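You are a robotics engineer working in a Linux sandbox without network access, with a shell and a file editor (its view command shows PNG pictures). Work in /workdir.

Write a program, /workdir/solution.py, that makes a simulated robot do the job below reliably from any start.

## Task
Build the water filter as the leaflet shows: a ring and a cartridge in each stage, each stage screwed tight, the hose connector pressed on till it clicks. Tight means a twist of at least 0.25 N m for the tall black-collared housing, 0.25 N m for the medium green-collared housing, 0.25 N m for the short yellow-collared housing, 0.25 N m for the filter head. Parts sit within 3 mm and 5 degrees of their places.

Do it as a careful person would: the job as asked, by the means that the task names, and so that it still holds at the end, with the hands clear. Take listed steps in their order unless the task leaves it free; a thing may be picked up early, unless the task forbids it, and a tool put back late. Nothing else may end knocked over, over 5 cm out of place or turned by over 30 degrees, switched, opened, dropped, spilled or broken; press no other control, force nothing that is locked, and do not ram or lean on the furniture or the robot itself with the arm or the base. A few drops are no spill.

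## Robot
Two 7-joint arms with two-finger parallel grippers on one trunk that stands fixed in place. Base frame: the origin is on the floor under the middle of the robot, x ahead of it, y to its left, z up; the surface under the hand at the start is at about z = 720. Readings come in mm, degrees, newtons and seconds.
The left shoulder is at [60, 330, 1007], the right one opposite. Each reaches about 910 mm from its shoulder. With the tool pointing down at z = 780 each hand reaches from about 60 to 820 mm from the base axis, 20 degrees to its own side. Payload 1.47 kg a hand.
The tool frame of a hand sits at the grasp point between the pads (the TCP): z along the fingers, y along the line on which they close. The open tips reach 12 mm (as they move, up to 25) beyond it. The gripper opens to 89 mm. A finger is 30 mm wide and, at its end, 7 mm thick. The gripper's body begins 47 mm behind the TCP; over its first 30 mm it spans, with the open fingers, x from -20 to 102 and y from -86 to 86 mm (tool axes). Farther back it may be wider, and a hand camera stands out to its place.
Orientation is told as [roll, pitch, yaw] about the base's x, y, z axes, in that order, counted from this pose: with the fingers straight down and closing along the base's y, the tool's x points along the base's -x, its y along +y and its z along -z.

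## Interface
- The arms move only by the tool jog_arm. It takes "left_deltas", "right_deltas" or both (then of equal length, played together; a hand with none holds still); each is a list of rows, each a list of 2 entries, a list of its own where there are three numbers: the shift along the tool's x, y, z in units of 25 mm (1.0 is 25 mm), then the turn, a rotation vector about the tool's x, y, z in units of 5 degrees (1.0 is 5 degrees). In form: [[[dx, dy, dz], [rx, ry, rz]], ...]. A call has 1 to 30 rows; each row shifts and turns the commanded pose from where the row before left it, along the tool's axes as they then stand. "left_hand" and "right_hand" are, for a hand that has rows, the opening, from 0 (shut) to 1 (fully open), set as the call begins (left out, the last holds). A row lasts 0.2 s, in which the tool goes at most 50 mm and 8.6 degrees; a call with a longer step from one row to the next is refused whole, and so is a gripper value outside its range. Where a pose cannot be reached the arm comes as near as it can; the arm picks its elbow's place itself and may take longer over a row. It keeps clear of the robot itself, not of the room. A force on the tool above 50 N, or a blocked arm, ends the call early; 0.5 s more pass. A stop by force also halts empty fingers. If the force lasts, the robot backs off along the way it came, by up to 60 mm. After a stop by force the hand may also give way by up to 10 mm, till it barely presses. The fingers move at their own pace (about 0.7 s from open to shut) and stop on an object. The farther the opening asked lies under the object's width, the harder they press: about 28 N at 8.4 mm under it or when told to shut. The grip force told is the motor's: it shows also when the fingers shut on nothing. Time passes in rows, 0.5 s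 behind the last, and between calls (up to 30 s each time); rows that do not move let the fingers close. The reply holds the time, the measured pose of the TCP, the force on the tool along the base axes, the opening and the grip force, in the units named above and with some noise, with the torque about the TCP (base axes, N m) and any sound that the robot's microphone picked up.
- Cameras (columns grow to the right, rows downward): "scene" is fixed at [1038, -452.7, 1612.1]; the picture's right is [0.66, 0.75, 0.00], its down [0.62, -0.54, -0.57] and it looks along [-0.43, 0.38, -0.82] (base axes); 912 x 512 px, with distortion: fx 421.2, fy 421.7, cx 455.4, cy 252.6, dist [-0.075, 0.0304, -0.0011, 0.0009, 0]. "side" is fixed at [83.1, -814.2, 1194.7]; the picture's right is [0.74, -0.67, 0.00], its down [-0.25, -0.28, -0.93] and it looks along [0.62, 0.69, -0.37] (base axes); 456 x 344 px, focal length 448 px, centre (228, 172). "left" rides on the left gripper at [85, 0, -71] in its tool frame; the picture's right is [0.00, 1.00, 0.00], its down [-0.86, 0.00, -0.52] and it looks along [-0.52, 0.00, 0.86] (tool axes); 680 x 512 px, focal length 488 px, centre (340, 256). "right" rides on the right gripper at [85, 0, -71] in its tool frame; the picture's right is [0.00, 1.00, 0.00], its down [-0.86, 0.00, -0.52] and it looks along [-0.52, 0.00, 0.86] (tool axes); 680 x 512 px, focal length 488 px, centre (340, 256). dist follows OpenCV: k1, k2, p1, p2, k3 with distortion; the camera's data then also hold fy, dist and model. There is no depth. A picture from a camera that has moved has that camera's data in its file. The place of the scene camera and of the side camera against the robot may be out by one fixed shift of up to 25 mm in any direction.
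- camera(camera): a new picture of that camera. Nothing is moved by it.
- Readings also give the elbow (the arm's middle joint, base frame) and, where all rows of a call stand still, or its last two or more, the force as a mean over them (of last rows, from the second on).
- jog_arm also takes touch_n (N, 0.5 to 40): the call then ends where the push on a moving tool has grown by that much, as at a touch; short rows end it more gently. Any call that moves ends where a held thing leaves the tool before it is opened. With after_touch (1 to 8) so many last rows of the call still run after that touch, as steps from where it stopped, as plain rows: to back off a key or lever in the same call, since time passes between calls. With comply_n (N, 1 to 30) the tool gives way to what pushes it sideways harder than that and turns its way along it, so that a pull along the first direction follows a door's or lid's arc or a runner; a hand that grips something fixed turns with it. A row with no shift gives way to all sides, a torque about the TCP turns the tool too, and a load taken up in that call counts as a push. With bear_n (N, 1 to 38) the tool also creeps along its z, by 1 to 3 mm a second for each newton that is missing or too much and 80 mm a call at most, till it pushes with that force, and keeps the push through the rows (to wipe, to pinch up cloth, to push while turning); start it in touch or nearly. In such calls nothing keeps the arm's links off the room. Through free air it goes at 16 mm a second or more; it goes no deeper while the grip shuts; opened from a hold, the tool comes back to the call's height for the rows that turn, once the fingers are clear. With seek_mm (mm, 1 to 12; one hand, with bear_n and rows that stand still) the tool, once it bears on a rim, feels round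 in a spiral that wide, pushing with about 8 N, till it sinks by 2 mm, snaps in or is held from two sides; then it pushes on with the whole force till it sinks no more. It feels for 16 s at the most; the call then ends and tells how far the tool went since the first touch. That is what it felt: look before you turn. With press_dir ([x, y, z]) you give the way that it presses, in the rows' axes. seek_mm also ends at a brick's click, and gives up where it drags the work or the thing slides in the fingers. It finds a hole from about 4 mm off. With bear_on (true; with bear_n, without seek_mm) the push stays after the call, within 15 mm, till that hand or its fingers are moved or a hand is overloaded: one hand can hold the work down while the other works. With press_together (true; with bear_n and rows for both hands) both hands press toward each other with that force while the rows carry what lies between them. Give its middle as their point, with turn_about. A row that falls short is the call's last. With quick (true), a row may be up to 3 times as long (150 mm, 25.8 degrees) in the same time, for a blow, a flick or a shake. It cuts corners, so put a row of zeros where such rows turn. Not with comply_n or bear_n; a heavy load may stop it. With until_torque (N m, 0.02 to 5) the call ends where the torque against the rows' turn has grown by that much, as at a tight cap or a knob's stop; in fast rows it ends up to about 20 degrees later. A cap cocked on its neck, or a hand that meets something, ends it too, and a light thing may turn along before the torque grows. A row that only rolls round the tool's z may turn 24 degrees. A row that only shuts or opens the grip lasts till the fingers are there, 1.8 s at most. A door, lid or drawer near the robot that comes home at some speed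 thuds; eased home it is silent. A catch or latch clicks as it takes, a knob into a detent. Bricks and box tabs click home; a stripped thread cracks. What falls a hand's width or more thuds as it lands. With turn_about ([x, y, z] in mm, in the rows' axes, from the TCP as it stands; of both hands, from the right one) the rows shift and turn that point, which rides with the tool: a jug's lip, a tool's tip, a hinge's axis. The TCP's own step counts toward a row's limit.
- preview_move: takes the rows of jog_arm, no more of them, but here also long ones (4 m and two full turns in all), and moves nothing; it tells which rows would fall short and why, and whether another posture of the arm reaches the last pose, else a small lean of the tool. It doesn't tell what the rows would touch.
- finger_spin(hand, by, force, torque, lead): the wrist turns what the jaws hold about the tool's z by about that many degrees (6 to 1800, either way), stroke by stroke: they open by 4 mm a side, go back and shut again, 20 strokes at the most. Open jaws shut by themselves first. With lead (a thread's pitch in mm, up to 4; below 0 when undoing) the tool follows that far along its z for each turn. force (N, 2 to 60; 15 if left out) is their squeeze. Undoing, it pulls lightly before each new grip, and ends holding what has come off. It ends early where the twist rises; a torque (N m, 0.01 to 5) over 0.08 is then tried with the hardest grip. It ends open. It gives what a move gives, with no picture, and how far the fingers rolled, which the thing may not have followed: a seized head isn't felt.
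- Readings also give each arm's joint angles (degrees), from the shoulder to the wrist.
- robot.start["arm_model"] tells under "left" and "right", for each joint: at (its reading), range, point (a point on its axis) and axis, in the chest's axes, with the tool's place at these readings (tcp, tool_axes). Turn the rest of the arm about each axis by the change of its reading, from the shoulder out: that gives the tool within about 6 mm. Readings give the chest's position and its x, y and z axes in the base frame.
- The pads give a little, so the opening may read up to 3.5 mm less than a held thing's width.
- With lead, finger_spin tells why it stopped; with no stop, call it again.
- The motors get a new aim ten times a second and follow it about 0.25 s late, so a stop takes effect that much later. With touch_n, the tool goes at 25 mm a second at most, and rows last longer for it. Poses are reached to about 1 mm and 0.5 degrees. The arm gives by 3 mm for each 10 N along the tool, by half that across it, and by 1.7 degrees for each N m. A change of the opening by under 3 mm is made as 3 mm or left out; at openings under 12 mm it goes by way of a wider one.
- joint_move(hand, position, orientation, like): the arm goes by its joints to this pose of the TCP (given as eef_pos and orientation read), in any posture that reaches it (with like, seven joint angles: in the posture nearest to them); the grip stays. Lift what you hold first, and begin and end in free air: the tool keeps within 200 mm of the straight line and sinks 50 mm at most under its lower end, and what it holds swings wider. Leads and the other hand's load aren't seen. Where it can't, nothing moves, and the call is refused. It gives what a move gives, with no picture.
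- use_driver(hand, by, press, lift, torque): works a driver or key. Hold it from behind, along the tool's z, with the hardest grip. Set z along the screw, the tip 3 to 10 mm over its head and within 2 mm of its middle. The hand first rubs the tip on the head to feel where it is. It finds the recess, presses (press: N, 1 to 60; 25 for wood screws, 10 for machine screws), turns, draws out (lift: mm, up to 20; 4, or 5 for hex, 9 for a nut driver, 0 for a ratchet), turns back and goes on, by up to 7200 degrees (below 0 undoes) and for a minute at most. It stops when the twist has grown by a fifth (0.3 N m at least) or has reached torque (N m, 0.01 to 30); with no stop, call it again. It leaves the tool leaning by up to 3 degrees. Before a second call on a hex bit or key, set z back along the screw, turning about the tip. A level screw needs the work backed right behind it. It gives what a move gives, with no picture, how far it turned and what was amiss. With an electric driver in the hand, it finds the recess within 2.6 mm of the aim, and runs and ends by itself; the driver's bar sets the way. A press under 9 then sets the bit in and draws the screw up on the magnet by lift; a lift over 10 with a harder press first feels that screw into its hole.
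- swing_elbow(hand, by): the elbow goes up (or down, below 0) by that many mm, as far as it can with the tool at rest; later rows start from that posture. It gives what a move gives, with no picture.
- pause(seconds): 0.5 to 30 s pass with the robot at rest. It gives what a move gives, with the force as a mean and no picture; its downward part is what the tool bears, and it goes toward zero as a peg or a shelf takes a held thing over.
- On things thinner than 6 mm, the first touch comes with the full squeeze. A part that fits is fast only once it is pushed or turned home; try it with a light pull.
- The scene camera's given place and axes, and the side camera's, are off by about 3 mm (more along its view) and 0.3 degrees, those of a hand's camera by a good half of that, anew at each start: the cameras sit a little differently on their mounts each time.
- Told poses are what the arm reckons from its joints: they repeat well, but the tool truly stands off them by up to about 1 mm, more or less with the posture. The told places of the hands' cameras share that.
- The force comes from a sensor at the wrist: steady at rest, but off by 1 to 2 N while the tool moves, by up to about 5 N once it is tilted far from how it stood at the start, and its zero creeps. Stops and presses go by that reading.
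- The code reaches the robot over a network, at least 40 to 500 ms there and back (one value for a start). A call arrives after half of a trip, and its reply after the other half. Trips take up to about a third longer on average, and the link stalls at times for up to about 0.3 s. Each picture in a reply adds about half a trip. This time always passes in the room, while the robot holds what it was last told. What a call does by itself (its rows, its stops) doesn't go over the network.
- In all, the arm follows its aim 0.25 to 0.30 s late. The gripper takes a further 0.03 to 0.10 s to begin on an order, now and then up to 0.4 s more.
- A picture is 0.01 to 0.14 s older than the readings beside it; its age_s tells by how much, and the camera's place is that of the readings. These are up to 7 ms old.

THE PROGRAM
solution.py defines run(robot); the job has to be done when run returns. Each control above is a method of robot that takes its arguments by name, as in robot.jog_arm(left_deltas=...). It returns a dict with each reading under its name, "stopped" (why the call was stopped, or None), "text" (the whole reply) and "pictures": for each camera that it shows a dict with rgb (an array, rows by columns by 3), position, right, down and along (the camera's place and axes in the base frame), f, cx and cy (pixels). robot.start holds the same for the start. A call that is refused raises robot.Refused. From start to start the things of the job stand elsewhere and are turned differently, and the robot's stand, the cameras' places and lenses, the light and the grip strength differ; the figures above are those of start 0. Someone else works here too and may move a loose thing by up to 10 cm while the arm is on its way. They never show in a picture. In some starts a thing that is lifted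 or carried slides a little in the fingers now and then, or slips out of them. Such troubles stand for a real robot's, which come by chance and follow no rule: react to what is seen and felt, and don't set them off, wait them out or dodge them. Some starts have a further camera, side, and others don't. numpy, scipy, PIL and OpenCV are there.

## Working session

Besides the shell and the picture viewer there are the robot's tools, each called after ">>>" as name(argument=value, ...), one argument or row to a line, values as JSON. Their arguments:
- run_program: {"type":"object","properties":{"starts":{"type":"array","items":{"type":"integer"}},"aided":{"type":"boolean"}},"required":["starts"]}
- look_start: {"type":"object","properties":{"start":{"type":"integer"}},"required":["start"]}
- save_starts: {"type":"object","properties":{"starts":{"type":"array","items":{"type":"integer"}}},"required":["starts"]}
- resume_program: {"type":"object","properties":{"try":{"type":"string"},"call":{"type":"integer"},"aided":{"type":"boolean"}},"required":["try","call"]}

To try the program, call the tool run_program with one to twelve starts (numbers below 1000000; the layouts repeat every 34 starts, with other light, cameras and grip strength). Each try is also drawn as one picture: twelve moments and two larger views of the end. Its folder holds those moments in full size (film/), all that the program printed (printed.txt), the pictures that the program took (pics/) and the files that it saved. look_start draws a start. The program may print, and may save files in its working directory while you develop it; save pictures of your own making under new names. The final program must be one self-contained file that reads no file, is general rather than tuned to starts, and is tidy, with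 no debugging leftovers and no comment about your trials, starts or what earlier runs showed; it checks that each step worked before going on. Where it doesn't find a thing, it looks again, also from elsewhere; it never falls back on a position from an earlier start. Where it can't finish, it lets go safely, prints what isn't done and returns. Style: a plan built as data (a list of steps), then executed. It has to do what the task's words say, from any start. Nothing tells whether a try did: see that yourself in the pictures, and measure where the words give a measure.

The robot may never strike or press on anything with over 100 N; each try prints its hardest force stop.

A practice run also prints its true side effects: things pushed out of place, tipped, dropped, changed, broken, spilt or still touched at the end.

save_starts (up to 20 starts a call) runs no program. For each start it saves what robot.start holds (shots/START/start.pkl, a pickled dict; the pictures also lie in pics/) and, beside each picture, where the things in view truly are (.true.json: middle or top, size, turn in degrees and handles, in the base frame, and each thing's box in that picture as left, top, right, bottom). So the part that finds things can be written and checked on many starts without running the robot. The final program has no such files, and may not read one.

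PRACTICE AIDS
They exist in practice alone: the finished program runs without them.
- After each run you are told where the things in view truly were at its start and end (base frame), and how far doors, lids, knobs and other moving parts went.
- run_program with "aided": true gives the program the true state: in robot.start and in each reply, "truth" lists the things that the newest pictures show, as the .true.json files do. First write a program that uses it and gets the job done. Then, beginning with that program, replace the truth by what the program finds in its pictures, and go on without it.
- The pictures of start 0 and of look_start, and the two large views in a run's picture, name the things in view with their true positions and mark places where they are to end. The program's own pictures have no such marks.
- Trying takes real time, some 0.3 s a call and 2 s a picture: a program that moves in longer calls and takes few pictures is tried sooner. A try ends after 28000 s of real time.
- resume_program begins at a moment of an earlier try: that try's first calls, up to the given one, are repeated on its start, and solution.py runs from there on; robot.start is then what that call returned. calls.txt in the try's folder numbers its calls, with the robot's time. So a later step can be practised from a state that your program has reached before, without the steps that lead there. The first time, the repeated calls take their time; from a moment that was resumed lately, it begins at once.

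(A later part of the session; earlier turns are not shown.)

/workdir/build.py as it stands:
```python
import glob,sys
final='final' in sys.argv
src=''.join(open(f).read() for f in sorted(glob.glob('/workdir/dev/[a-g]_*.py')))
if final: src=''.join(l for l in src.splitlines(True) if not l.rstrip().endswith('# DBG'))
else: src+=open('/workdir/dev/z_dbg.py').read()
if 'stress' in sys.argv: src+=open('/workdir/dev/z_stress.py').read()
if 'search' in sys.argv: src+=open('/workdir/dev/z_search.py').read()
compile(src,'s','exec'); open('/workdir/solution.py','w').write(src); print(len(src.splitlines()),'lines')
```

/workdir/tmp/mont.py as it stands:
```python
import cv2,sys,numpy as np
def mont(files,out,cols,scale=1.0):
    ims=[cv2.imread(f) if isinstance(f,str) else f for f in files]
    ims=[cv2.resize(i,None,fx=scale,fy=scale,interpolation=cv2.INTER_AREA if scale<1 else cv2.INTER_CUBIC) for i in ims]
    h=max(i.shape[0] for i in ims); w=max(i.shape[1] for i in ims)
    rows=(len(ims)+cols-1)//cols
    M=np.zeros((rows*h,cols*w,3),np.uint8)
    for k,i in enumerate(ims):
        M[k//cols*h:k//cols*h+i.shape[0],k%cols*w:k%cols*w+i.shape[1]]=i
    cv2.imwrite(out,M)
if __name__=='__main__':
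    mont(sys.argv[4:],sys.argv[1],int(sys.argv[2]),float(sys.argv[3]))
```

>>> run_program(
  starts=[113,114,115,116,117,118,119,120,121,122,123,124],
)

```text
start 113: the program ran to its end; ended at 1735 s after 852 calls; force stops 0; side effects: none; picture: runs/031_start113/film.png
truly, at the start (base frame, mm): filter foot middle [692.0, 18.0, 752.0], turned 160.0 degrees; sealing ring middle [611.0, -220.0, 739.0], turned -90.0 degrees; carbon cartridge middle [747.0, -144.0, 753.0], turned -90.0 degrees; sealing ring middle [612.0, -298.0, 739.0], turned -90.0 degrees; zeolite cartridge middle [668.0, -149.0, 749.0], turned -32.0 degrees; sealing ring middle [689.0, -219.0, 739.0], turned -90.0 degrees; felt cartridge middle [607.0, -145.0, 745.0], turned -90.0 degrees; sealing ring middle [690.0, -297.0, 739.0], turned -90.0 degrees; mesh cartridge middle [755.0, -219.0, 739.0], turned -90.0 degrees; tall black-collared housing middle [713.0, 284.0, 752.0], turned -53.0 degrees; medium green-collared housing middle [727.0, 195.0, 753.0], turned -6.0 degrees; short yellow-collared housing middle [611.0, 262.0, 749.0], turned 18.0 degrees; filter head middle [628.0, 184.0, 747.0], turned -90.0 degrees; hose connector middle [780.0, -292.0, 743.0], turned -155.0 degrees; blue t-shirt middle [514.0, -506.0, 765.0], its own corners (two of the hem, then the upper outer ends) [[613.0, -550.0, 722.0], [580.0, -531.0, 721.0], [610.0, -466.0, 750.0], [611.0, -481.0, 724.0]], the middle of its top edge [455.0, -484.0, 798.0], 12% lying open
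truly, at the end (base frame, mm): filter foot middle [447.0, 13.0, 752.0], turned 146.0 degrees; sealing ring middle [447.0, 13.0, 774.0], turned 78.0 degrees; carbon cartridge middle [447.0, 13.0, 801.0], turned -48.0 degrees; sealing ring middle [448.0, 14.0, 831.0], turned -70.0 degrees; zeolite cartridge middle [448.0, 13.0, 854.0], turned -12.0 degrees; sealing ring middle [448.0, 13.0, 881.0], turned -75.0 degrees; felt cartridge middle [448.0, 13.0, 900.0], turned -84.0 degrees; sealing ring middle [447.0, 13.0, 922.0], turned -71.0 degrees; mesh cartridge middle [447.0, 13.0, 935.0], turned -91.0 degrees; tall black-collared housing middle [447.0, 13.0, 809.0], turned -117.0 degrees; medium green-collared housing middle [447.0, 13.0, 862.0], turned -62.0 degrees; short yellow-collared housing middle [447.0, 13.0, 908.0], turned -43.0 degrees; filter head middle [447.0, 13.0, 947.0], turned -133.0 degrees; hose connector middle [447.0, 13.0, 976.0], turned 5.0 degrees; blue t-shirt middle [514.0, -506.0, 765.0], its own corners (two of the hem, then the upper outer ends) [[613.0, -550.0, 722.0], [580.0, -531.0, 721.0], [610.0, -466.0, 750.0], [611.0, -481.0, 724.0]], the middle of its top edge [455.0, -484.0, 798.0], 12% lying open
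The tall housing is tight at 0.80 N m.
The medium housing is tight at 0.44 N m.
The short housing is tight at 0.58 N m.
The head is tight at 0.62 N m.
The connector is home, with a click.
The filter is built.

start 114: the program ran to its end; ended at 2715 s after 1271 calls; force stops 0; side effects: none; picture: runs/031_start114/film.png
truly, at the start (base frame, mm): filter foot middle [641.0, 119.0, 752.0], turned 12.0 degrees; sealing ring middle [564.0, -96.0, 739.0], turned -88.0 degrees; carbon cartridge middle [697.0, -17.0, 753.0], turned -88.0 degrees; sealing ring middle [566.0, -174.0, 739.0], turned -88.0 degrees; zeolite cartridge middle [609.0, -27.0, 749.0], turned -29.0 degrees; sealing ring middle [642.0, -94.0, 739.0], turned -88.0 degrees; felt cartridge middle [553.0, -7.0, 745.0], turned 109.0 degrees; sealing ring middle [644.0, -172.0, 739.0], turned -88.0 degrees; mesh cartridge middle [748.0, -94.0, 736.0], turned 5.0 degrees; tall black-collared housing middle [683.0, 380.0, 757.0], turned -92.0 degrees; medium green-collared housing middle [678.0, 265.0, 753.0], turned 58.0 degrees; short yellow-collared housing middle [597.0, 394.0, 749.0], turned -45.0 degrees; filter head middle [576.0, 292.0, 747.0], turned -92.0 degrees; hose connector middle [715.0, -213.0, 743.0], turned -70.0 degrees; green housing tray middle [629.0, 336.0, 728.0], turned -92.0 degrees; cartridge board middle [630.0, -99.0, 728.0], turned -88.0 degrees
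truly, at the end (base frame, mm): filter foot middle [389.0, 75.0, 752.0], turned 13.0 degrees; sealing ring middle [389.0, 75.0, 774.0], turned 87.0 degrees; carbon cartridge middle [388.0, 75.0, 801.0], turned -35.0 degrees; sealing ring middle [389.0, 74.0, 831.0], turned -65.0 degrees; zeolite cartridge middle [389.0, 75.0, 854.0], turned -94.0 degrees; sealing ring middle [388.0, 75.0, 881.0], turned -72.0 degrees; felt cartridge middle [389.0, 75.0, 900.0], turned 114.0 degrees; sealing ring middle [390.0, 75.0, 922.0], turned -62.0 degrees; mesh cartridge middle [388.0, 75.0, 935.0], turned -27.0 degrees; tall black-collared housing middle [389.0, 75.0, 809.0], turned -153.0 degrees; medium green-collared housing middle [389.0, 75.0, 862.0], turned 4.0 degrees; short yellow-collared housing middle [389.0, 75.0, 908.0], turned -110.0 degrees; filter head middle [389.0, 75.0, 947.0], turned -141.0 degrees; hose connector middle [389.0, 75.0, 976.0], turned -12.0 degrees; blue t-shirt middle [463.0, -406.0, 765.0], its own corners (two of the hem, then the upper outer ends) [[563.0, -450.0, 722.0], [530.0, -431.0, 721.0], [560.0, -366.0, 750.0], [560.0, -381.0, 724.0]], the middle of its top edge [405.0, -384.0, 798.0], 12% lying open; green housing tray middle [629.0, 336.0, 728.0], turned -92.0 degrees
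The tall housing is tight at 0.50 N m.
put zeolite cartridge: the right arm was stopped: stopped in row 12 (right hand): the held thing left the tool; the commanded pose is now the measured one
put zeolite cartridge: the fingers can't be brought to the zeolite cartridge
put zeolite cartridge: the fingers can't be brought to the zeolite cartridge
The medium housing is tight at 0.53 N m.
The short housing is tight at 0.52 N m.
The head is tight at 0.44 N m.
The connector is home, with a click.
The filter is built.

start 115: the program ran to its end; ended at 1514 s after 847 calls; force stops 0; side effects: none; picture: runs/031_start115/film.png
truly, at the start (base frame, mm): filter foot middle [696.0, 123.0, 752.0], turned -100.0 degrees; sealing ring middle [610.0, -93.0, 739.0], turned -91.0 degrees; carbon cartridge middle [747.0, -19.0, 753.0], turned -91.0 degrees; sealing ring middle [609.0, -171.0, 739.0], turned -91.0 degrees; zeolite cartridge middle [677.0, -19.0, 749.0], turned -91.0 degrees; sealing ring middle [688.0, -94.0, 739.0], turned -91.0 degrees; felt cartridge middle [607.0, -18.0, 745.0], turned -91.0 degrees; sealing ring middle [687.0, -172.0, 739.0], turned -91.0 degrees; mesh cartridge middle [763.0, -225.0, 735.0], turned -143.0 degrees; tall black-collared housing middle [751.0, 400.0, 751.0], turned 137.0 degrees; medium green-collared housing middle [709.0, 269.0, 753.0], turned 10.0 degrees; short yellow-collared housing middle [611.0, 362.0, 749.0], turned -57.0 degrees; filter head middle [628.0, 284.0, 747.0], turned -90.0 degrees; hose connector middle [750.0, -123.0, 743.0], turned -171.0 degrees; green housing tray middle [680.0, 330.0, 728.0], turned -90.0 degrees; cartridge board middle [676.0, -99.0, 728.0], turned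 -91.0 degrees
truly, at the end (base frame, mm): filter foot middle [451.0, 78.0, 752.0], turned -101.0 degrees; sealing ring middle [451.0, 77.0, 774.0], turned 68.0 degrees; carbon cartridge middle [451.0, 78.0, 801.0], turned -104.0 degrees; sealing ring middle [451.0, 77.0, 831.0], turned -64.0 degrees; zeolite cartridge middle [451.0, 78.0, 854.0], turned -76.0 degrees; sealing ring middle [450.0, 78.0, 881.0], turned -80.0 degrees; felt cartridge middle [450.0, 78.0, 900.0], turned -89.0 degrees; sealing ring middle [450.0, 78.0, 922.0], turned -68.0 degrees; mesh cartridge middle [451.0, 78.0, 935.0], turned -65.0 degrees; tall black-collared housing middle [451.0, 78.0, 809.0], turned -127.0 degrees; medium green-collared housing middle [451.0, 78.0, 862.0], turned -38.0 degrees; short yellow-collared housing middle [451.0, 78.0, 908.0], turned -116.0 degrees; filter head middle [451.0, 78.0, 947.0], turned -136.0 degrees; hose connector middle [451.0, 78.0, 976.0], turned -13.0 degrees; blue t-shirt middle [514.0, -406.0, 765.0], its own corners (two of the hem, then the upper outer ends) [[613.0, -450.0, 722.0], [580.0, -431.0, 721.0], [610.0, -366.0, 750.0], [611.0, -381.0, 724.0]], the middle of its top edge [455.0, -384.0, 798.0], 12% lying open; green housing tray middle [680.0, 330.0, 728.0], turned -90.0 degrees
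The tall housing is tight at 0.58 N m.
The medium housing is tight at 0.57 N m.
The short housing is tight at 0.57 N m.
The head is tight at 0.47 N m.
The connector is home, with a click.
The filter is built.

start 116: the program ran to its end; ended at 1588 s after 867 calls; force stops 0; side effects: none; picture: runs/031_start116/film.png
truly, at the start (base frame, mm): filter foot middle [688.0, 60.0, 752.0], turned -96.0 degrees; sealing ring middle [614.0, -150.0, 739.0], turned -90.0 degrees; carbon cartridge middle [750.0, -75.0, 753.0], turned -90.0 degrees; sealing ring middle [614.0, -228.0, 739.0], turned -90.0 degrees; zeolite cartridge middle [680.0, -75.0, 749.0], turned -90.0 degrees; sealing ring middle [692.0, -150.0, 739.0], turned -90.0 degrees; felt cartridge middle [610.0, -75.0, 745.0], turned -90.0 degrees; sealing ring middle [692.0, -228.0, 739.0], turned -90.0 degrees; mesh cartridge middle [761.0, -174.0, 739.0], turned -156.0 degrees; tall black-collared housing middle [725.0, 318.0, 751.0], turned -151.0 degrees; medium green-collared housing middle [713.0, 230.0, 753.0], turned -86.0 degrees; short yellow-collared housing middle [630.0, 311.0, 749.0], turned 169.0 degrees; filter head middle [608.0, 202.0, 747.0], turned 26.0 degrees; hose connector middle [767.0, -259.0, 743.0], turned -176.0 degrees; cartridge board middle [680.0, -155.0, 728.0], turned -90.0 degrees; green housing tray middle [658.0, 272.0, 728.0], turned -86.0 degrees
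truly, at the end (base frame, mm): filter foot middle [447.0, 64.0, 752.0], turned -102.0 degrees; sealing ring middle [447.0, 63.0, 774.0], turned 82.0 degrees; carbon cartridge middle [447.0, 64.0, 801.0], turned -14.0 degrees; sealing ring middle [447.0, 64.0, 831.0], turned -66.0 degrees; zeolite cartridge middle [447.0, 64.0, 854.0], turned -77.0 degrees; sealing ring middle [448.0, 64.0, 881.0], turned -72.0 degrees; felt cartridge middle [448.0, 64.0, 900.0], turned -82.0 degrees; sealing ring middle [447.0, 64.0, 922.0], turned -69.0 degrees; mesh cartridge middle [447.0, 64.0, 935.0], turned -140.0 degrees; tall black-collared housing middle [447.0, 64.0, 809.0], turned 0.0 degrees; medium green-collared housing middle [447.0, 64.0, 862.0], turned -139.0 degrees; short yellow-collared housing middle [447.0, 64.0, 908.0], turned 115.0 degrees; filter head middle [447.0, 64.0, 947.0], turned -14.0 degrees; hose connector middle [447.0, 64.0, 976.0], turned 5.0 degrees; blue t-shirt middle [513.0, -456.0, 765.0], its own corners (two of the hem, then the upper outer ends) [[613.0, -500.0, 722.0], [580.0, -481.0, 721.0], [610.0, -416.0, 750.0], [610.0, -431.0, 724.0]], the middle of its top edge [455.0, -434.0, 798.0], 12% lying open; green housing tray middle [658.0, 272.0, 728.0], turned -86.0 degrees
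The tall housing is tight at 0.63 N m.
The medium housing is tight at 0.68 N m.
The short housing is tight at 0.58 N m.
The head is tight at 0.63 N m.
The connector is home, with a click.
The filter is built.

start 117: the program ran to its end; ended at 1635 s after 824 calls; force stops 0; side effects: none; picture: runs/031_start117/film.png
truly, at the start (base frame, mm): filter foot middle [699.0, 53.0, 752.0], turned -92.0 degrees; sealing ring middle [614.0, -150.0, 739.0], turned -90.0 degrees; carbon cartridge middle [750.0, -75.0, 753.0], turned -90.0 degrees; sealing ring middle [614.0, -228.0, 739.0], turned -90.0 degrees; zeolite cartridge middle [680.0, -75.0, 749.0], turned -90.0 degrees; sealing ring middle [692.0, -150.0, 739.0], turned -90.0 degrees; felt cartridge middle [610.0, -75.0, 745.0], turned -90.0 degrees; sealing ring middle [692.0, -228.0, 739.0], turned -90.0 degrees; mesh cartridge middle [797.0, -158.0, 736.0], turned 141.0 degrees; tall black-collared housing middle [725.0, 331.0, 757.0], turned -89.0 degrees; medium green-collared housing middle [721.0, 228.0, 753.0], turned -172.0 degrees; short yellow-collared housing middle [621.0, 329.0, 749.0], turned -89.0 degrees; filter head middle [622.0, 237.0, 747.0], turned -89.0 degrees; hose connector middle [753.0, -212.0, 743.0], turned -71.0 degrees; green housing tray middle [674.0, 284.0, 728.0], turned -89.0 degrees; cartridge board middle [680.0, -155.0, 728.0], turned -90.0 degrees
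truly, at the end (base frame, mm): filter foot middle [452.0, 58.0, 752.0], turned -103.0 degrees; sealing ring middle [452.0, 58.0, 774.0], turned 68.0 degrees; carbon cartridge middle [452.0, 58.0, 801.0], turned -18.0 degrees; sealing ring middle [453.0, 58.0, 831.0], turned -68.0 degrees; zeolite cartridge middle [452.0, 57.0, 854.0], turned -79.0 degrees; sealing ring middle [452.0, 59.0, 881.0], turned -68.0 degrees; felt cartridge middle [452.0, 58.0, 900.0], turned -80.0 degrees; sealing ring middle [452.0, 58.0, 922.0], turned -66.0 degrees; mesh cartridge middle [452.0, 57.0, 935.0], turned -84.0 degrees; tall black-collared housing middle [452.0, 58.0, 809.0], turned -148.0 degrees; medium green-collared housing middle [452.0, 58.0, 862.0], turned 135.0 degrees; short yellow-collared housing middle [452.0, 58.0, 908.0], turned -151.0 degrees; filter head middle [452.0, 58.0, 947.0], turned -135.0 degrees; hose connector middle [452.0, 58.0, 976.0], turned -24.0 degrees; blue t-shirt middle [513.0, -456.0, 765.0], its own corners (two of the hem, then the upper outer ends) [[613.0, -500.0, 722.0], [580.0, -481.0, 721.0], [610.0, -416.0, 750.0], [610.0, -431.0, 724.0]], the middle of its top edge [455.0, -434.0, 798.0], 12% lying open; green housing tray middle [674.0, 284.0, 728.0], turned -89.0 degrees
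The tall housing is tight at 0.66 N m.
The medium housing is tight at 0.71 N m.
The short housing is tight at 0.63 N m.
The head is tight at 0.46 N m.
The connector is home, with a click.
The filter is built.

start 118: the program ran to its end; ended at 1266 s after 737 calls; force stops 0; side effects: none; picture: runs/031_start118/film.png
truly, at the start (base frame, mm): filter foot middle [612.0, 9.0, 752.0], turned -93.0 degrees; sealing ring middle [568.0, -209.0, 739.0], turned -91.0 degrees; carbon cartridge middle [699.0, -142.0, 753.0], turned 15.0 degrees; sealing ring middle [567.0, -287.0, 739.0], turned -91.0 degrees; zeolite cartridge middle [646.0, -149.0, 749.0], turned 19.0 degrees; sealing ring middle [646.0, -210.0, 739.0], turned -91.0 degrees; felt cartridge middle [566.0, -134.0, 745.0], turned -91.0 degrees; sealing ring middle [645.0, -288.0, 739.0], turned -91.0 degrees; mesh cartridge middle [750.0, -218.0, 736.0], turned -82.0 degrees; tall black-collared housing middle [682.0, 276.0, 757.0], turned -90.0 degrees; medium green-collared housing middle [682.0, 184.0, 753.0], turned -90.0 degrees; short yellow-collared housing middle [563.0, 294.0, 749.0], turned 80.0 degrees; filter head middle [556.0, 189.0, 747.0], turned 153.0 degrees; hose connector middle [711.0, -290.0, 752.0], turned -91.0 degrees; cartridge board middle [634.0, -215.0, 728.0], turned -91.0 degrees; green housing tray middle [630.0, 230.0, 728.0], turned -90.0 degrees
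truly, at the end (base frame, mm): filter foot middle [401.0, 16.0, 752.0], turned -103.0 degrees; sealing ring middle [401.0, 16.0, 774.0], turned 67.0 degrees; carbon cartridge middle [400.0, 16.0, 801.0], turned 39.0 degrees; sealing ring middle [402.0, 16.0, 831.0], turned -65.0 degrees; zeolite cartridge middle [401.0, 16.0, 854.0], turned 39.0 degrees; sealing ring middle [402.0, 16.0, 881.0], turned -64.0 degrees; felt cartridge middle [401.0, 16.0, 900.0], turned -78.0 degrees; sealing ring middle [401.0, 16.0, 922.0], turned -66.0 degrees; mesh cartridge middle [401.0, 16.0, 935.0], turned 51.0 degrees; tall black-collared housing middle [401.0, 16.0, 809.0], turned -148.0 degrees; medium green-collared housing middle [401.0, 16.0, 862.0], turned -140.0 degrees; short yellow-collared housing middle [401.0, 16.0, 908.0], turned 22.0 degrees; filter head middle [401.0, 16.0, 947.0], turned 109.0 degrees; hose connector middle [401.0, 16.0, 976.0], turned -36.0 degrees; blue t-shirt middle [463.0, -506.0, 765.0], its own corners (two of the hem, then the upper outer ends) [[563.0, -550.0, 722.0], [530.0, -531.0, 721.0], [560.0, -466.0, 750.0], [560.0, -481.0, 724.0]], the middle of its top edge [405.0, -484.0, 798.0], 12% lying open; green housing tray middle [630.0, 230.0, 728.0], turned -90.0 degrees
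The tall housing is tight at 0.57 N m.
The medium housing is tight at 0.77 N m.
The short housing is tight at 0.55 N m.
The head is tight at 0.54 N m.
The connector is home, with a click.
The filter is built.

start 119: the program ran to its end; ended at 1746 s after 845 calls; force stops 0; side effects: none; picture: runs/031_start119/film.png
truly, at the start (base frame, mm): filter foot middle [652.0, 115.0, 752.0], turned -92.0 degrees; sealing ring middle [564.0, -100.0, 739.0], turned -90.0 degrees; carbon cartridge middle [700.0, -25.0, 753.0], turned -90.0 degrees; sealing ring middle [564.0, -178.0, 739.0], turned -90.0 degrees; zeolite cartridge middle [630.0, -25.0, 749.0], turned -90.0 degrees; sealing ring middle [642.0, -100.0, 739.0], turned -90.0 degrees; felt cartridge middle [560.0, -25.0, 745.0], turned -90.0 degrees; sealing ring middle [642.0, -178.0, 739.0], turned -90.0 degrees; mesh cartridge middle [744.0, -230.0, 735.0], turned -6.0 degrees; tall black-collared housing middle [674.0, 366.0, 752.0], turned -109.0 degrees; medium green-collared housing middle [664.0, 269.0, 753.0], turned -97.0 degrees; short yellow-collared housing middle [571.0, 372.0, 749.0], turned -97.0 degrees; filter head middle [563.0, 258.0, 747.0], turned -130.0 degrees; hose connector middle [773.0, -200.0, 734.0], turned -33.0 degrees; green housing tray middle [617.0, 321.0, 728.0], turned -97.0 degrees; cartridge board middle [630.0, -105.0, 728.0], turned -90.0 degrees
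truly, at the end (base frame, mm): filter foot middle [405.0, 77.0, 752.0], turned -102.0 degrees; sealing ring middle [406.0, 77.0, 774.0], turned 79.0 degrees; carbon cartridge middle [405.0, 77.0, 801.0], turned -70.0 degrees; sealing ring middle [405.0, 77.0, 831.0], turned -61.0 degrees; zeolite cartridge middle [405.0, 76.0, 854.0], turned -74.0 degrees; sealing ring middle [404.0, 77.0, 881.0], turned -69.0 degrees; felt cartridge middle [404.0, 77.0, 900.0], turned -82.0 degrees; sealing ring middle [404.0, 76.0, 922.0], turned -62.0 degrees; mesh cartridge middle [405.0, 76.0, 935.0], turned 81.0 degrees; tall black-collared housing middle [405.0, 77.0, 809.0], turned -66.0 degrees; medium green-collared housing middle [405.0, 77.0, 862.0], turned -149.0 degrees; short yellow-collared housing middle [405.0, 77.0, 908.0], turned -160.0 degrees; filter head middle [405.0, 77.0, 947.0], turned -179.0 degrees; hose connector middle [405.0, 77.0, 976.0], turned -124.0 degrees; blue t-shirt middle [463.0, -406.0, 765.0], its own corners (two of the hem, then the upper outer ends) [[563.0, -450.0, 722.0], [530.0, -431.0, 721.0], [560.0, -366.0, 750.0], [560.0, -381.0, 724.0]], the middle of its top edge [405.0, -384.0, 798.0], 12% lying open; green housing tray middle [617.0, 321.0, 728.0], turned -97.0 degrees
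The tall housing is tight at 0.46 N m.
The medium housing is tight at 0.54 N m.
The short housing is tight at 0.50 N m.
The head is tight at 0.51 N m.
The connector is home, with a click.
The filter is built.

start 120: the program ran to its end; ended at 1737 s after 908 calls; force stops 0; side effects: none; picture: runs/031_start120/film.png
truly, at the start (base frame, mm): filter foot middle [709.0, 75.0, 752.0], turned 93.0 degrees; sealing ring middle [664.0, -150.0, 739.0], turned -90.0 degrees; carbon cartridge middle [800.0, -75.0, 753.0], turned -90.0 degrees; sealing ring middle [664.0, -228.0, 739.0], turned -90.0 degrees; zeolite cartridge middle [730.0, -75.0, 749.0], turned -90.0 degrees; sealing ring middle [742.0, -150.0, 739.0], turned -90.0 degrees; felt cartridge middle [660.0, -75.0, 745.0], turned -90.0 degrees; sealing ring middle [742.0, -228.0, 739.0], turned -90.0 degrees; mesh cartridge middle [808.0, -150.0, 739.0], turned -90.0 degrees; tall black-collared housing middle [774.0, 312.0, 757.0], turned -92.0 degrees; medium green-collared housing middle [771.0, 220.0, 753.0], turned -92.0 degrees; short yellow-collared housing middle [652.0, 333.0, 749.0], turned 179.0 degrees; filter head middle [667.0, 223.0, 747.0], turned -92.0 degrees; hose connector middle [871.0, -225.0, 734.0], turned -29.0 degrees; blue t-shirt middle [564.0, -456.0, 765.0], its own corners (two of the hem, then the upper outer ends) [[663.0, -500.0, 722.0], [630.0, -481.0, 721.0], [660.0, -416.0, 750.0], [661.0, -431.0, 724.0]], the middle of its top edge [505.0, -434.0, 798.0], 12% lying open; green housing tray middle [721.0, 267.0, 728.0], turned -92.0 degrees
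truly, at the end (base frame, mm): filter foot middle [462.0, 66.0, 752.0], turned 100.0 degrees; sealing ring middle [462.0, 66.0, 774.0], turned 65.0 degrees; carbon cartridge middle [462.0, 66.0, 801.0], turned 11.0 degrees; sealing ring middle [462.0, 65.0, 831.0], turned -69.0 degrees; zeolite cartridge middle [462.0, 66.0, 854.0], turned -60.0 degrees; sealing ring middle [462.0, 66.0, 881.0], turned -62.0 degrees; felt cartridge middle [462.0, 66.0, 900.0], turned -79.0 degrees; sealing ring middle [461.0, 66.0, 922.0], turned -65.0 degrees; mesh cartridge middle [462.0, 66.0, 935.0], turned -89.0 degrees; tall black-collared housing middle [462.0, 66.0, 809.0], turned -160.0 degrees; medium green-collared housing middle [462.0, 66.0, 862.0], turned -134.0 degrees; short yellow-collared housing middle [462.0, 66.0, 908.0], turned 118.0 degrees; filter head middle [462.0, 66.0, 947.0], turned -139.0 degrees; hose connector middle [462.0, 66.0, 976.0], turned -130.0 degrees; blue t-shirt middle [564.0, -456.0, 765.0], its own corners (two of the hem, then the upper outer ends) [[663.0, -500.0, 722.0], [630.0, -481.0, 721.0], [660.0, -416.0, 750.0], [661.0, -431.0, 724.0]], the middle of its top edge [505.0, -434.0, 798.0], 12% lying open
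The tall housing is tight at 0.88 N m.
The medium housing is tight at 0.65 N m.
The short housing is tight at 0.52 N m.
The head is tight at 0.59 N m.
The connector is home, with a click.
The filter is built.

start 121: the program ran to its end; ended at 1413 s after 812 calls; force stops 0; side effects: none; picture: runs/031_start121/film.png
truly, at the start (base frame, mm): filter foot middle [638.0, -43.0, 752.0], turned -84.0 degrees; sealing ring middle [558.0, -259.0, 739.0], turned -88.0 degrees; carbon cartridge middle [664.0, -172.0, 753.0], turned 173.0 degrees; sealing ring middle [561.0, -337.0, 739.0], turned -88.0 degrees; zeolite cartridge middle [615.0, -190.0, 749.0], turned 89.0 degrees; sealing ring middle [636.0, -256.0, 739.0], turned -88.0 degrees; felt cartridge middle [551.0, -184.0, 745.0], turned -88.0 degrees; sealing ring middle [639.0, -334.0, 739.0], turned -88.0 degrees; mesh cartridge middle [702.0, -254.0, 739.0], turned -88.0 degrees; tall black-collared housing middle [662.0, 208.0, 751.0], turned -119.0 degrees; medium green-collared housing middle [679.0, 104.0, 753.0], turned -90.0 degrees; short yellow-collared housing middle [548.0, 187.0, 749.0], turned 49.0 degrees; filter head middle [548.0, 83.0, 747.0], turned -89.0 degrees; hose connector middle [753.0, -343.0, 735.0], turned 71.0 degrees; green housing tray middle [627.0, 150.0, 728.0], turned -90.0 degrees; cartridge board middle [624.0, -262.0, 728.0], turned -88.0 degrees
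truly, at the end (base frame, mm): filter foot middle [392.0, -25.0, 752.0], turned -80.0 degrees; sealing ring middle [392.0, -25.0, 774.0], turned -65.0 degrees; carbon cartridge middle [391.0, -25.0, 801.0], turned 174.0 degrees; sealing ring middle [392.0, -26.0, 831.0], turned -51.0 degrees; zeolite cartridge middle [391.0, -25.0, 854.0], turned 104.0 degrees; sealing ring middle [392.0, -25.0, 881.0], turned -70.0 degrees; felt cartridge middle [392.0, -26.0, 900.0], turned -70.0 degrees; sealing ring middle [393.0, -25.0, 922.0], turned -65.0 degrees; mesh cartridge middle [392.0, -25.0, 935.0], turned -60.0 degrees; tall black-collared housing middle [392.0, -25.0, 809.0], turned -2.0 degrees; medium green-collared housing middle [392.0, -25.0, 862.0], turned -147.0 degrees; short yellow-collared housing middle [392.0, -25.0, 908.0], turned -4.0 degrees; filter head middle [392.0, -25.0, 947.0], turned -127.0 degrees; hose connector middle [392.0, -25.0, 976.0], turned 70.0 degrees; blue t-shirt middle [463.0, -556.0, 765.0], its own corners (two of the hem, then the upper outer ends) [[563.0, -600.0, 722.0], [530.0, -581.0, 721.0], [560.0, -516.0, 750.0], [560.0, -531.0, 724.0]], the middle of its top edge [405.0, -534.0, 798.0], 12% lying open; cartridge board middle [626.0, -261.0, 728.0], turned -88.0 degrees
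The tall housing is tight at 0.73 N m.
The medium housing is tight at 0.65 N m.
The short housing is tight at 0.49 N m.
The head is tight at 0.51 N m.
The connector is home, with a click.
The filter is built.

start 122: the program ran to its end; ended at 1463 s after 803 calls; force stops 0; side effects: none; picture: runs/031_start122/film.png
truly, at the start (base frame, mm): filter foot middle [632.0, 34.0, 752.0], turned -82.0 degrees; sealing ring middle [558.0, -202.0, 739.0], turned -92.0 degrees; carbon cartridge middle [692.0, -118.0, 753.0], turned 67.0 degrees; sealing ring middle [555.0, -280.0, 739.0], turned -92.0 degrees; zeolite cartridge middle [627.0, -129.0, 749.0], turned -92.0 degrees; sealing ring middle [636.0, -205.0, 739.0], turned -92.0 degrees; felt cartridge middle [557.0, -127.0, 745.0], turned -92.0 degrees; sealing ring middle [633.0, -283.0, 739.0], turned -92.0 degrees; mesh cartridge middle [702.0, -207.0, 739.0], turned -92.0 degrees; tall black-collared housing middle [711.0, 274.0, 751.0], turned 16.0 degrees; medium green-collared housing middle [683.0, 183.0, 753.0], turned -89.0 degrees; short yellow-collared housing middle [600.0, 298.0, 749.0], turned -33.0 degrees; filter head middle [552.0, 195.0, 747.0], turned 122.0 degrees; hose connector middle [797.0, -245.0, 733.0], turned -165.0 degrees; green housing tray middle [631.0, 229.0, 728.0], turned -89.0 degrees; blue t-shirt middle [463.0, -506.0, 765.0], its own corners (two of the hem, then the upper outer ends) [[563.0, -550.0, 722.0], [530.0, -531.0, 721.0], [560.0, -466.0, 750.0], [560.0, -481.0, 724.0]], the middle of its top edge [405.0, -484.0, 798.0], 12% lying open
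truly, at the end (base frame, mm): filter foot middle [390.0, 50.0, 752.0], turned -79.0 degrees; sealing ring middle [391.0, 51.0, 774.0], turned 71.0 degrees; carbon cartridge middle [390.0, 51.0, 801.0], turned 86.0 degrees; sealing ring middle [391.0, 51.0, 831.0], turned -61.0 degrees; zeolite cartridge middle [391.0, 50.0, 854.0], turned -76.0 degrees; sealing ring middle [391.0, 51.0, 881.0], turned -64.0 degrees; felt cartridge middle [390.0, 51.0, 900.0], turned -81.0 degrees; sealing ring middle [390.0, 51.0, 922.0], turned -63.0 degrees; mesh cartridge middle [391.0, 51.0, 935.0], turned -78.0 degrees; tall black-collared housing middle [390.0, 50.0, 809.0], turned 59.0 degrees; medium green-collared housing middle [390.0, 50.0, 862.0], turned -137.0 degrees; short yellow-collared housing middle [390.0, 50.0, 908.0], turned -94.0 degrees; filter head middle [390.0, 50.0, 947.0], turned 79.0 degrees; hose connector middle [391.0, 50.0, 976.0], turned -79.0 degrees; blue t-shirt middle [463.0, -506.0, 765.0], its own corners (two of the hem, then the upper outer ends) [[563.0, -550.0, 722.0], [530.0, -531.0, 721.0], [560.0, -466.0, 750.0], [560.0, -481.0, 724.0]], the middle of its top edge [405.0, -484.0, 798.0], 12% lying open; green housing tray middle [630.0, 230.0, 728.0], turned -90.0 degrees
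put tall housing: the fingers met something on their way to the tall housing
The tall housing is tight at 0.80 N m.
The medium housing is tight at 0.43 N m.
The short housing is tight at 0.55 N m.
The head is tight at 0.54 N m.
The connector is home, with a click.
The filter is built.

start 123: the program ran to its end; ended at 1513 s after 869 calls; force stops 0; side effects: none; picture: runs/031_start123/film.png
truly, at the start (base frame, mm): filter foot middle [685.0, -31.0, 752.0], turned 157.0 degrees; sealing ring middle [614.0, -250.0, 739.0], turned -90.0 degrees; carbon cartridge middle [750.0, -175.0, 753.0], turned -90.0 degrees; sealing ring middle [614.0, -328.0, 739.0], turned -90.0 degrees; zeolite cartridge middle [705.0, -191.0, 749.0], turned 0.0 degrees; sealing ring middle [692.0, -250.0, 739.0], turned -90.0 degrees; felt cartridge middle [610.0, -175.0, 745.0], turned -90.0 degrees; sealing ring middle [692.0, -328.0, 739.0], turned -90.0 degrees; mesh cartridge middle [758.0, -250.0, 739.0], turned -90.0 degrees; tall black-collared housing middle [728.0, 188.0, 752.0], turned -100.0 degrees; medium green-collared housing middle [707.0, 127.0, 753.0], turned -176.0 degrees; short yellow-collared housing middle [628.0, 226.0, 749.0], turned -90.0 degrees; filter head middle [611.0, 118.0, 747.0], turned -38.0 degrees; hose connector middle [787.0, -311.0, 743.0], turned 69.0 degrees; blue t-shirt middle [513.0, -556.0, 765.0], its own corners (two of the hem, then the upper outer ends) [[613.0, -600.0, 722.0], [580.0, -581.0, 721.0], [610.0, -516.0, 750.0], [610.0, -531.0, 724.0]], the middle of its top edge [455.0, -534.0, 798.0], 12% lying open; green housing tray middle [680.0, 180.0, 728.0], turned -90.0 degrees
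truly, at the end (base frame, mm): filter foot middle [459.0, -29.0, 752.0], turned 145.0 degrees; sealing ring middle [459.0, -29.0, 774.0], turned -70.0 degrees; carbon cartridge middle [460.0, -29.0, 801.0], turned -93.0 degrees; sealing ring middle [459.0, -29.0, 831.0], turned -75.0 degrees; zeolite cartridge middle [460.0, -29.0, 854.0], turned 13.0 degrees; sealing ring middle [459.0, -29.0, 881.0], turned -79.0 degrees; felt cartridge middle [460.0, -29.0, 900.0], turned -79.0 degrees; sealing ring middle [460.0, -29.0, 922.0], turned -76.0 degrees; mesh cartridge middle [459.0, -29.0, 935.0], turned -67.0 degrees; tall black-collared housing middle [459.0, -29.0, 809.0], turned 100.0 degrees; medium green-collared housing middle [459.0, -29.0, 862.0], turned 135.0 degrees; short yellow-collared housing middle [459.0, -29.0, 908.0], turned -154.0 degrees; filter head middle [459.0, -29.0, 947.0], turned -83.0 degrees; hose connector middle [460.0, -29.0, 976.0], turned -1.0 degrees; blue t-shirt middle [513.0, -556.0, 765.0], its own corners (two of the hem, then the upper outer ends) [[613.0, -600.0, 722.0], [580.0, -581.0, 721.0], [610.0, -516.0, 750.0], [610.0, -531.0, 724.0]], the middle of its top edge [455.0, -534.0, 798.0], 12% lying open
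The tall housing is tight at 0.99 N m.
lay ring: the right arm was stopped: stopped in row 6 (right hand): the held thing left the tool; the commanded pose is now the measured one
The medium housing is tight at 0.81 N m.
The short housing is tight at 0.61 N m.
The head is tight at 0.53 N m.
press connector: the right arm was stopped: stopped in row 4 (right hand): the held thing left the tool; the commanded pose is now the measured one
The connector is home, with a click.
The filter is built.

start 124: the program ran to its end; ended at 1606 s after 767 calls; force stops 0; side effects: none; picture: runs/031_start124/film.png
truly, at the start (base frame, mm): filter foot middle [632.0, -19.0, 752.0], turned -9.0 degrees; sealing ring middle [566.0, -259.0, 739.0], turned -93.0 degrees; carbon cartridge middle [685.0, -204.0, 753.0], turned 5.0 degrees; sealing ring middle [562.0, -336.0, 739.0], turned -93.0 degrees; zeolite cartridge middle [636.0, -187.0, 749.0], turned -93.0 degrees; sealing ring middle [644.0, -263.0, 739.0], turned -93.0 degrees; felt cartridge middle [562.0, -175.0, 745.0], turned 43.0 degrees; sealing ring middle [640.0, -341.0, 739.0], turned -93.0 degrees; mesh cartridge middle [710.0, -266.0, 739.0], turned -93.0 degrees; tall black-collared housing middle [682.0, 226.0, 757.0], turned -90.0 degrees; medium green-collared housing middle [682.0, 134.0, 753.0], turned -90.0 degrees; short yellow-collared housing middle [603.0, 212.0, 749.0], turned 101.0 degrees; filter head middle [595.0, 120.0, 747.0], turned 15.0 degrees; hose connector middle [732.0, -358.0, 743.0], turned 21.0 degrees; blue t-shirt middle [463.0, -556.0, 765.0], its own corners (two of the hem, then the upper outer ends) [[563.0, -600.0, 722.0], [530.0, -581.0, 721.0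], [560.0, -516.0, 750.0], [560.0, -531.0, 724.0]], the middle of its top edge [405.0, -534.0, 798.0], 12% lying open; green housing tray middle [630.0, 180.0, 728.0], turned -90.0 degrees
truly, at the end (base frame, mm): filter foot middle [402.0, -34.0, 752.0], turned -13.0 degrees; sealing ring middle [402.0, -33.0, 774.0], turned -68.0 degrees; carbon cartridge middle [402.0, -34.0, 801.0], turned 25.0 degrees; sealing ring middle [402.0, -34.0, 831.0], turned -70.0 degrees; zeolite cartridge middle [402.0, -34.0, 854.0], turned -78.0 degrees; sealing ring middle [402.0, -34.0, 881.0], turned -74.0 degrees; felt cartridge middle [402.0, -34.0, 900.0], turned 55.0 degrees; sealing ring middle [403.0, -34.0, 922.0], turned -72.0 degrees; mesh cartridge middle [402.0, -34.0, 935.0], turned -100.0 degrees; tall black-collared housing middle [402.0, -34.0, 809.0], turned -152.0 degrees; medium green-collared housing middle [402.0, -34.0, 862.0], turned -146.0 degrees; short yellow-collared housing middle [402.0, -34.0, 908.0], turned 42.0 degrees; filter head middle [402.0, -34.0, 947.0], turned -26.0 degrees; hose connector middle [402.0, -35.0, 976.0], turned -19.0 degrees; blue t-shirt middle [463.0, -556.0, 765.0], its own corners (two of the hem, then the upper outer ends) [[563.0, -600.0, 722.0], [530.0, -581.0, 721.0], [560.0, -516.0, 750.0], [560.0, -531.0, 724.0]], the middle of its top edge [405.0, -534.0, 798.0], 12% lying open; cartridge board middle [633.0, -267.0, 728.0], turned -93.0 degrees
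The tall housing is tight at 0.43 N m.
The medium housing is tight at 0.53 N m.
The short housing is tight at 0.67 N m.
The head is tight at 0.52 N m.
The connector is home, with a click.
The filter is built.
```

```bash
cd /workdir && md5sum solution.py tmp/final_031.py; ls runs/031_start114/pics | grep -c png; python3 - <<'EOF'
import glob
from PIL import Image, ImageDraw
W,H=340,256
sheet=Image.new('RGB',(4*W,3*H))
for i,s in enumerate(range(113,125)):
    f=sorted(glob.glob(f'/workdir/runs/031_start{s}/pics/*.png'),key=lambda p:int(p.split('/')[-1].split('_')[0]))[-2]
    im=Image.open(f).convert('RGB').resize((W,H)); ImageDraw.Draw(im).text((4,4),str(s),fill=(255,255,0)); sheet.paste(im,(i%4*W,i//4*H))
sheet.save('/workdir/tmp/ends_031.png')
EOF
cat runs/031_start114/printed.txt; grep -c . runs/031_start114/calls.txt
```

```text
288505513a63ffd5f36350e78e5d0c1c  solution.py
288505513a63ffd5f36350e78e5d0c1c  tmp/final_031.py
330
The tall housing is tight at 0.50 N m.
put zeolite cartridge: the right arm was stopped: stopped in row 12 (right hand): the held thing left the tool; the commanded pose is now the measured one
put zeolite cartridge: the fingers can't be brought to the zeolite cartridge
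put zeolite cartridge: the fingers can't be brought to the zeolite cartridge
The medium housing is tight at 0.53 N m.
The short housing is tight at 0.52 N m.
The head is tight at 0.44 N m.
The connector is home, with a click.
The filter is built.
1271
```

View /workdir/tmp/ends_031.png

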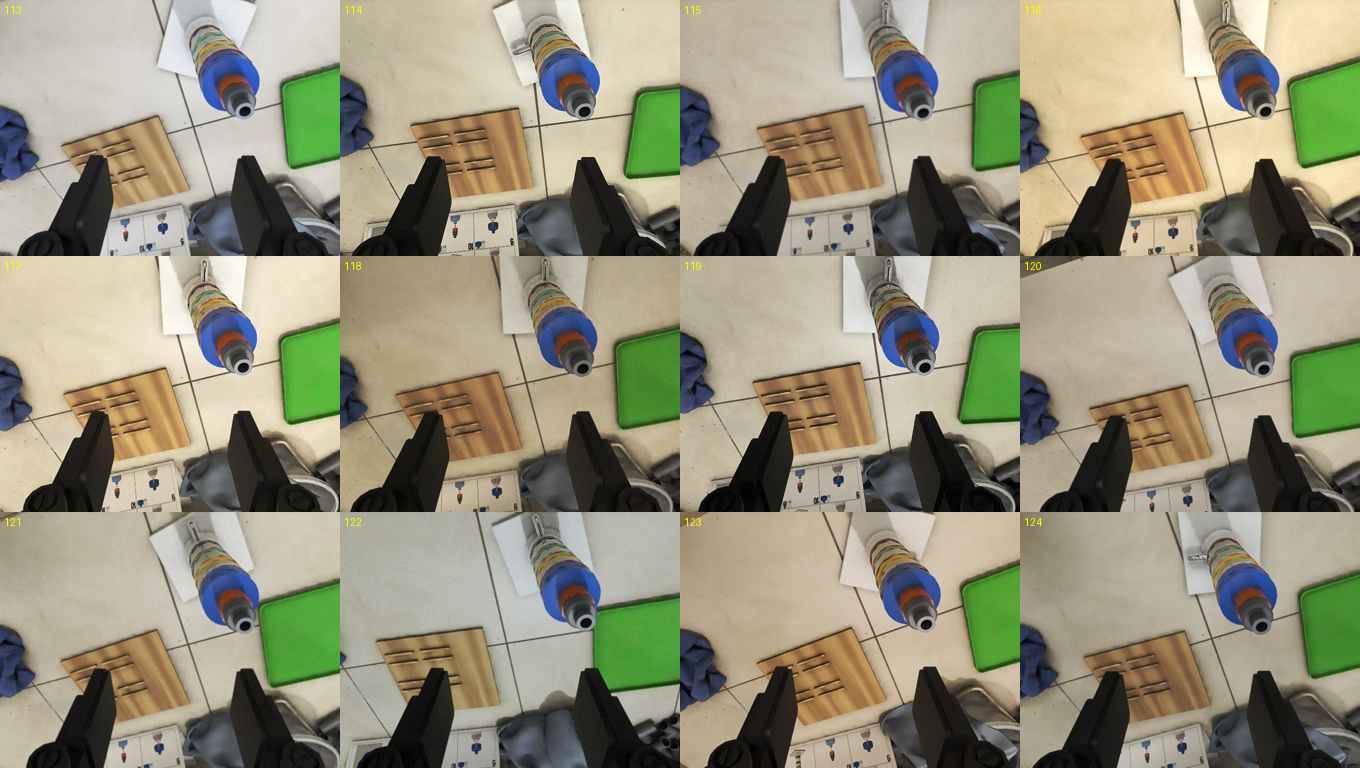

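View /workdir/runs/031_start114/film.png

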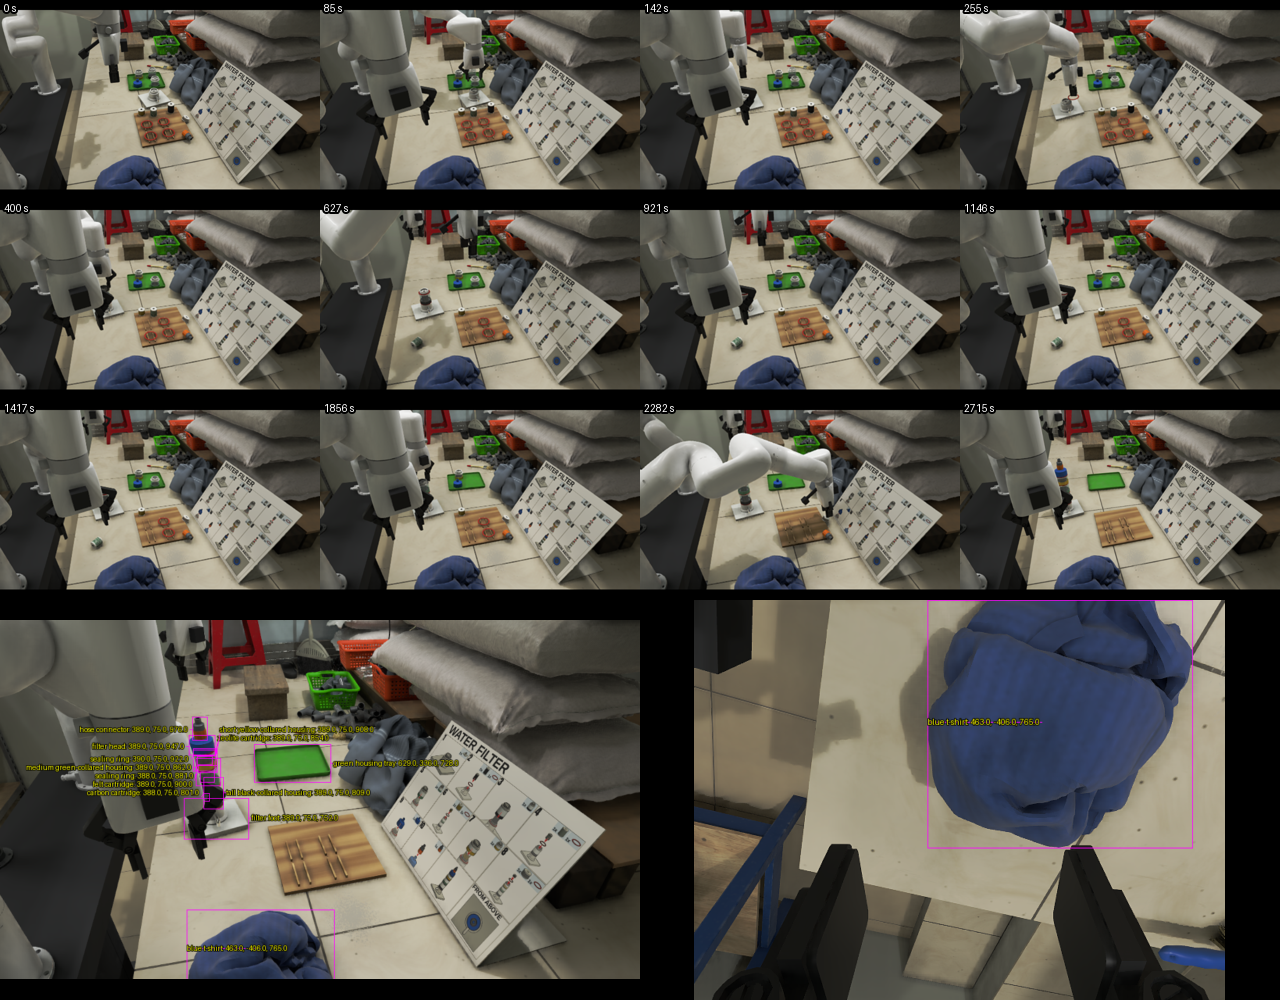

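```bash
cd /workdir && cat tmp/rs.py; cat tmp/r.py | head -50; ls runs/031_start114/pics | head -4; cat $(ls runs/031_start114/pics/*.json | head -1) | head -c 700; echo; awk '$2>540 && $2<720' runs/031_start114/calls.txt | awk '{printf "%s:%s:%s ",$1,int($2),substr($4,1,3)}'
```

```text
"""rs.py RUN N TESTFILE : solution.py = debug build + state at picture call N + test(builder)"""
import sys,pickle,subprocess,numpy as np
run,n,test=sys.argv[1],int(sys.argv[2]),sys.argv[3]
D=pickle.load(open(f'/workdir/runs/{run}/data.pkl','rb')); p=[q for q in D if q['n']<=n][-1]
L=lambda q:q and (q[0],np.round(q[1],2).tolist(),np.round(q[2],4).tolist())
first=next((q for q in D if q['loose']),p)
st=dict(first=[L(q) for q in first['loose']],loose=[L(q) for q in p['loose']],stack=[L(q) for q in p['stack']],held=L(p['held']),side=p['side'],
        err={q['side']:np.round(q['error'],3).tolist() for q in D if q['n']<=n},opening=p['opening'])
subprocess.run(['python3','/workdir/build.py']+sys.argv[4:])
open('/workdir/solution.py','a').write('''
STATE=%r
def run(robot):
    b=Builder(robot); start_log(b); SH={s.name:s for s in KIT}; U=lambda q:q and Part(SH[q[0]],np.array(q[1]),unit(q[2]),0.8)
    if STATE['first']:
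        b.room=Room([U(q) for q in STATE['first']]); b.room.loose=[U(q) for q in STATE['loose']]; b.room.stack=[U(q) for q in STATE['stack']]; b.surveys=1
    for a in b.arms:
        a.camera_error=np.array(STATE['err'].get(a.side,[0.]*6))
        if a.side==STATE['side']: b.arm=a
    if STATE['held']:
        b.held=U(STATE['held']); b.grasp=Grasp(b.arm.pos,b.arm.rot,STATE['opening'],STATE['opening']+10,True)
    try: test(b)
    finally: end_log()
'''%st+open(test).read())
"""helpers for runs: P(run,n) -> Picture, parts"""
import sys,glob,pickle,os,cv2,numpy as np
sys.path.insert(0,'/workdir/tmp')
from mont import mont
_src=''.join(open(f).read() for f in sorted(glob.glob('/workdir/dev/[a-g]_*.py')))
exec(compile(''.join(l for l in _src.splitlines(True) if not l.rstrip().endswith('# DBG')),'SRC','exec'),globals())
np.set_printoptions(precision=2,suppress=True,linewidth=200)
SH={s.name:s for s in KIT}
def unpack(q): return q and Part(SH[q[0]],q[1],q[2])
def rundata(run):
    d=glob.glob(f'/workdir/runs/{run}*')[0] if '/' not in run else run
    D=pickle.load(open(d+'/data.pkl','rb'))
    files=sorted((f for f in glob.glob(d+'/pics/*.png') if not os.path.basename(f).startswith('000')),key=lambda f:int(os.path.basename(f).split('_')[0]))
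    files=files[-len(D):] if len(files)>=len(D) else files
    for p,f in zip(D,files): p['file']=f
    return {p['n']:p for p in D}
def P(p):
    p['rgb']=cv2.imread(p['file'])[:,:,::-1].copy()
    q=Picture(p,p['pos'],p['rot'],p['opening'],p['error'])
    q.held=p['held'] and unpack(p['held']).moved(p['pos'],p['rot']); q.loose=[unpack(x) for x in p['loose']]; q.stack=[unpack(x) for x in p['stack']]; q.truth=p['truth']
    return q
def draw(q,parts=(),s=1.0,box=None):
    im=np.ascontiguousarray(q.data['rgb'][:,:,::-1]); x0=y0=0
    if box is not None:
        c,h=box; u,v=q.project(c).astype(int); x0,y0=int(np.clip(u-h,0,680-2*h)),int(np.clip(v-h,0,512-2*h)); im=im[y0:y0+2*h,x0:x0+2*h]
    im=cv2.resize(im,None,fx=s,fy=s,interpolation=cv2.INTER_CUBIC if s>1 else cv2.INTER_AREA)
    for part,col in zip(parts,[(255,0,255),(0,255,255),(255,255,0)]*9):
        for a,b in q.project(q.outline(part,[o for o in parts if o is not part])[0]): cv2.circle(im,(int((a+.5-x0)*s),int((b+.5-y0)*s)),0 if s<1.5 else 1,col,-1)
    return im
000_left.json
000_left.png
000_right.json
000_right.png
{"position": [386.2, 319.6, 1054.0], "right": [-0.0012, 1.0, 0.0014], "down": [0.8559, 0.0004, 0.5172], "along": [0.5172, 0.0018, -0.8559], "f": 488.5, "cx": 340.0, "cy": 256.0, "age_s": 0.045}
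258:542:jog 259:546:jog 260:546:cam 261:548:jog 262:549:cam 263:551:jog 264:553:jog 265:555:jog 266:556:jog 267:556:cam 268:559:jog 269:561:jog 270:563:jog 271:565:jog 272:567:jog 273:567:cam 274:571:jog 275:571:cam 276:574:jog 277:575:jog 278:576:jog 279:578:jog 280:581:jog 281:582:jog 282:584:jog 283:586:jog 284:586:cam 285:588:jog 286:589:cam 287:592:jog 288:593:cam 289:595:jog 290:595:cam 291:597:jog 292:600:jog 293:601:jog 294:601:cam 295:604:jog 296:606:jog 297:608:jog 298:610:jog 299:611:cam 300:613:jog 301:615:jog 302:617:jog 303:619:jog 304:619:cam 305:621:jog 306:621:cam 307:627:jog 308:627:cam 309:630:jog 310:630:cam 311:633:jog 312:633:cam 313:637:jog 314:637:cam 315:640:jog 316:640:cam 317:643:jog 318:643:cam 319:646:jog 320:647:joi 321:654:jog 322:657:jog 323:658:cam 324:660:jog 325:660:cam 326:663:jog 327:663:cam 328:667:jog 329:668:cam 330:670:jog 331:670:cam 332:673:jog 333:673:cam 334:698:jog 335:701:jog 336:702:joi 337:706:jog 338:707:cam 339:709:jog 340:709:cam 341:715:jog 342:715:cam 343:718:jog 344:718:cam 
```

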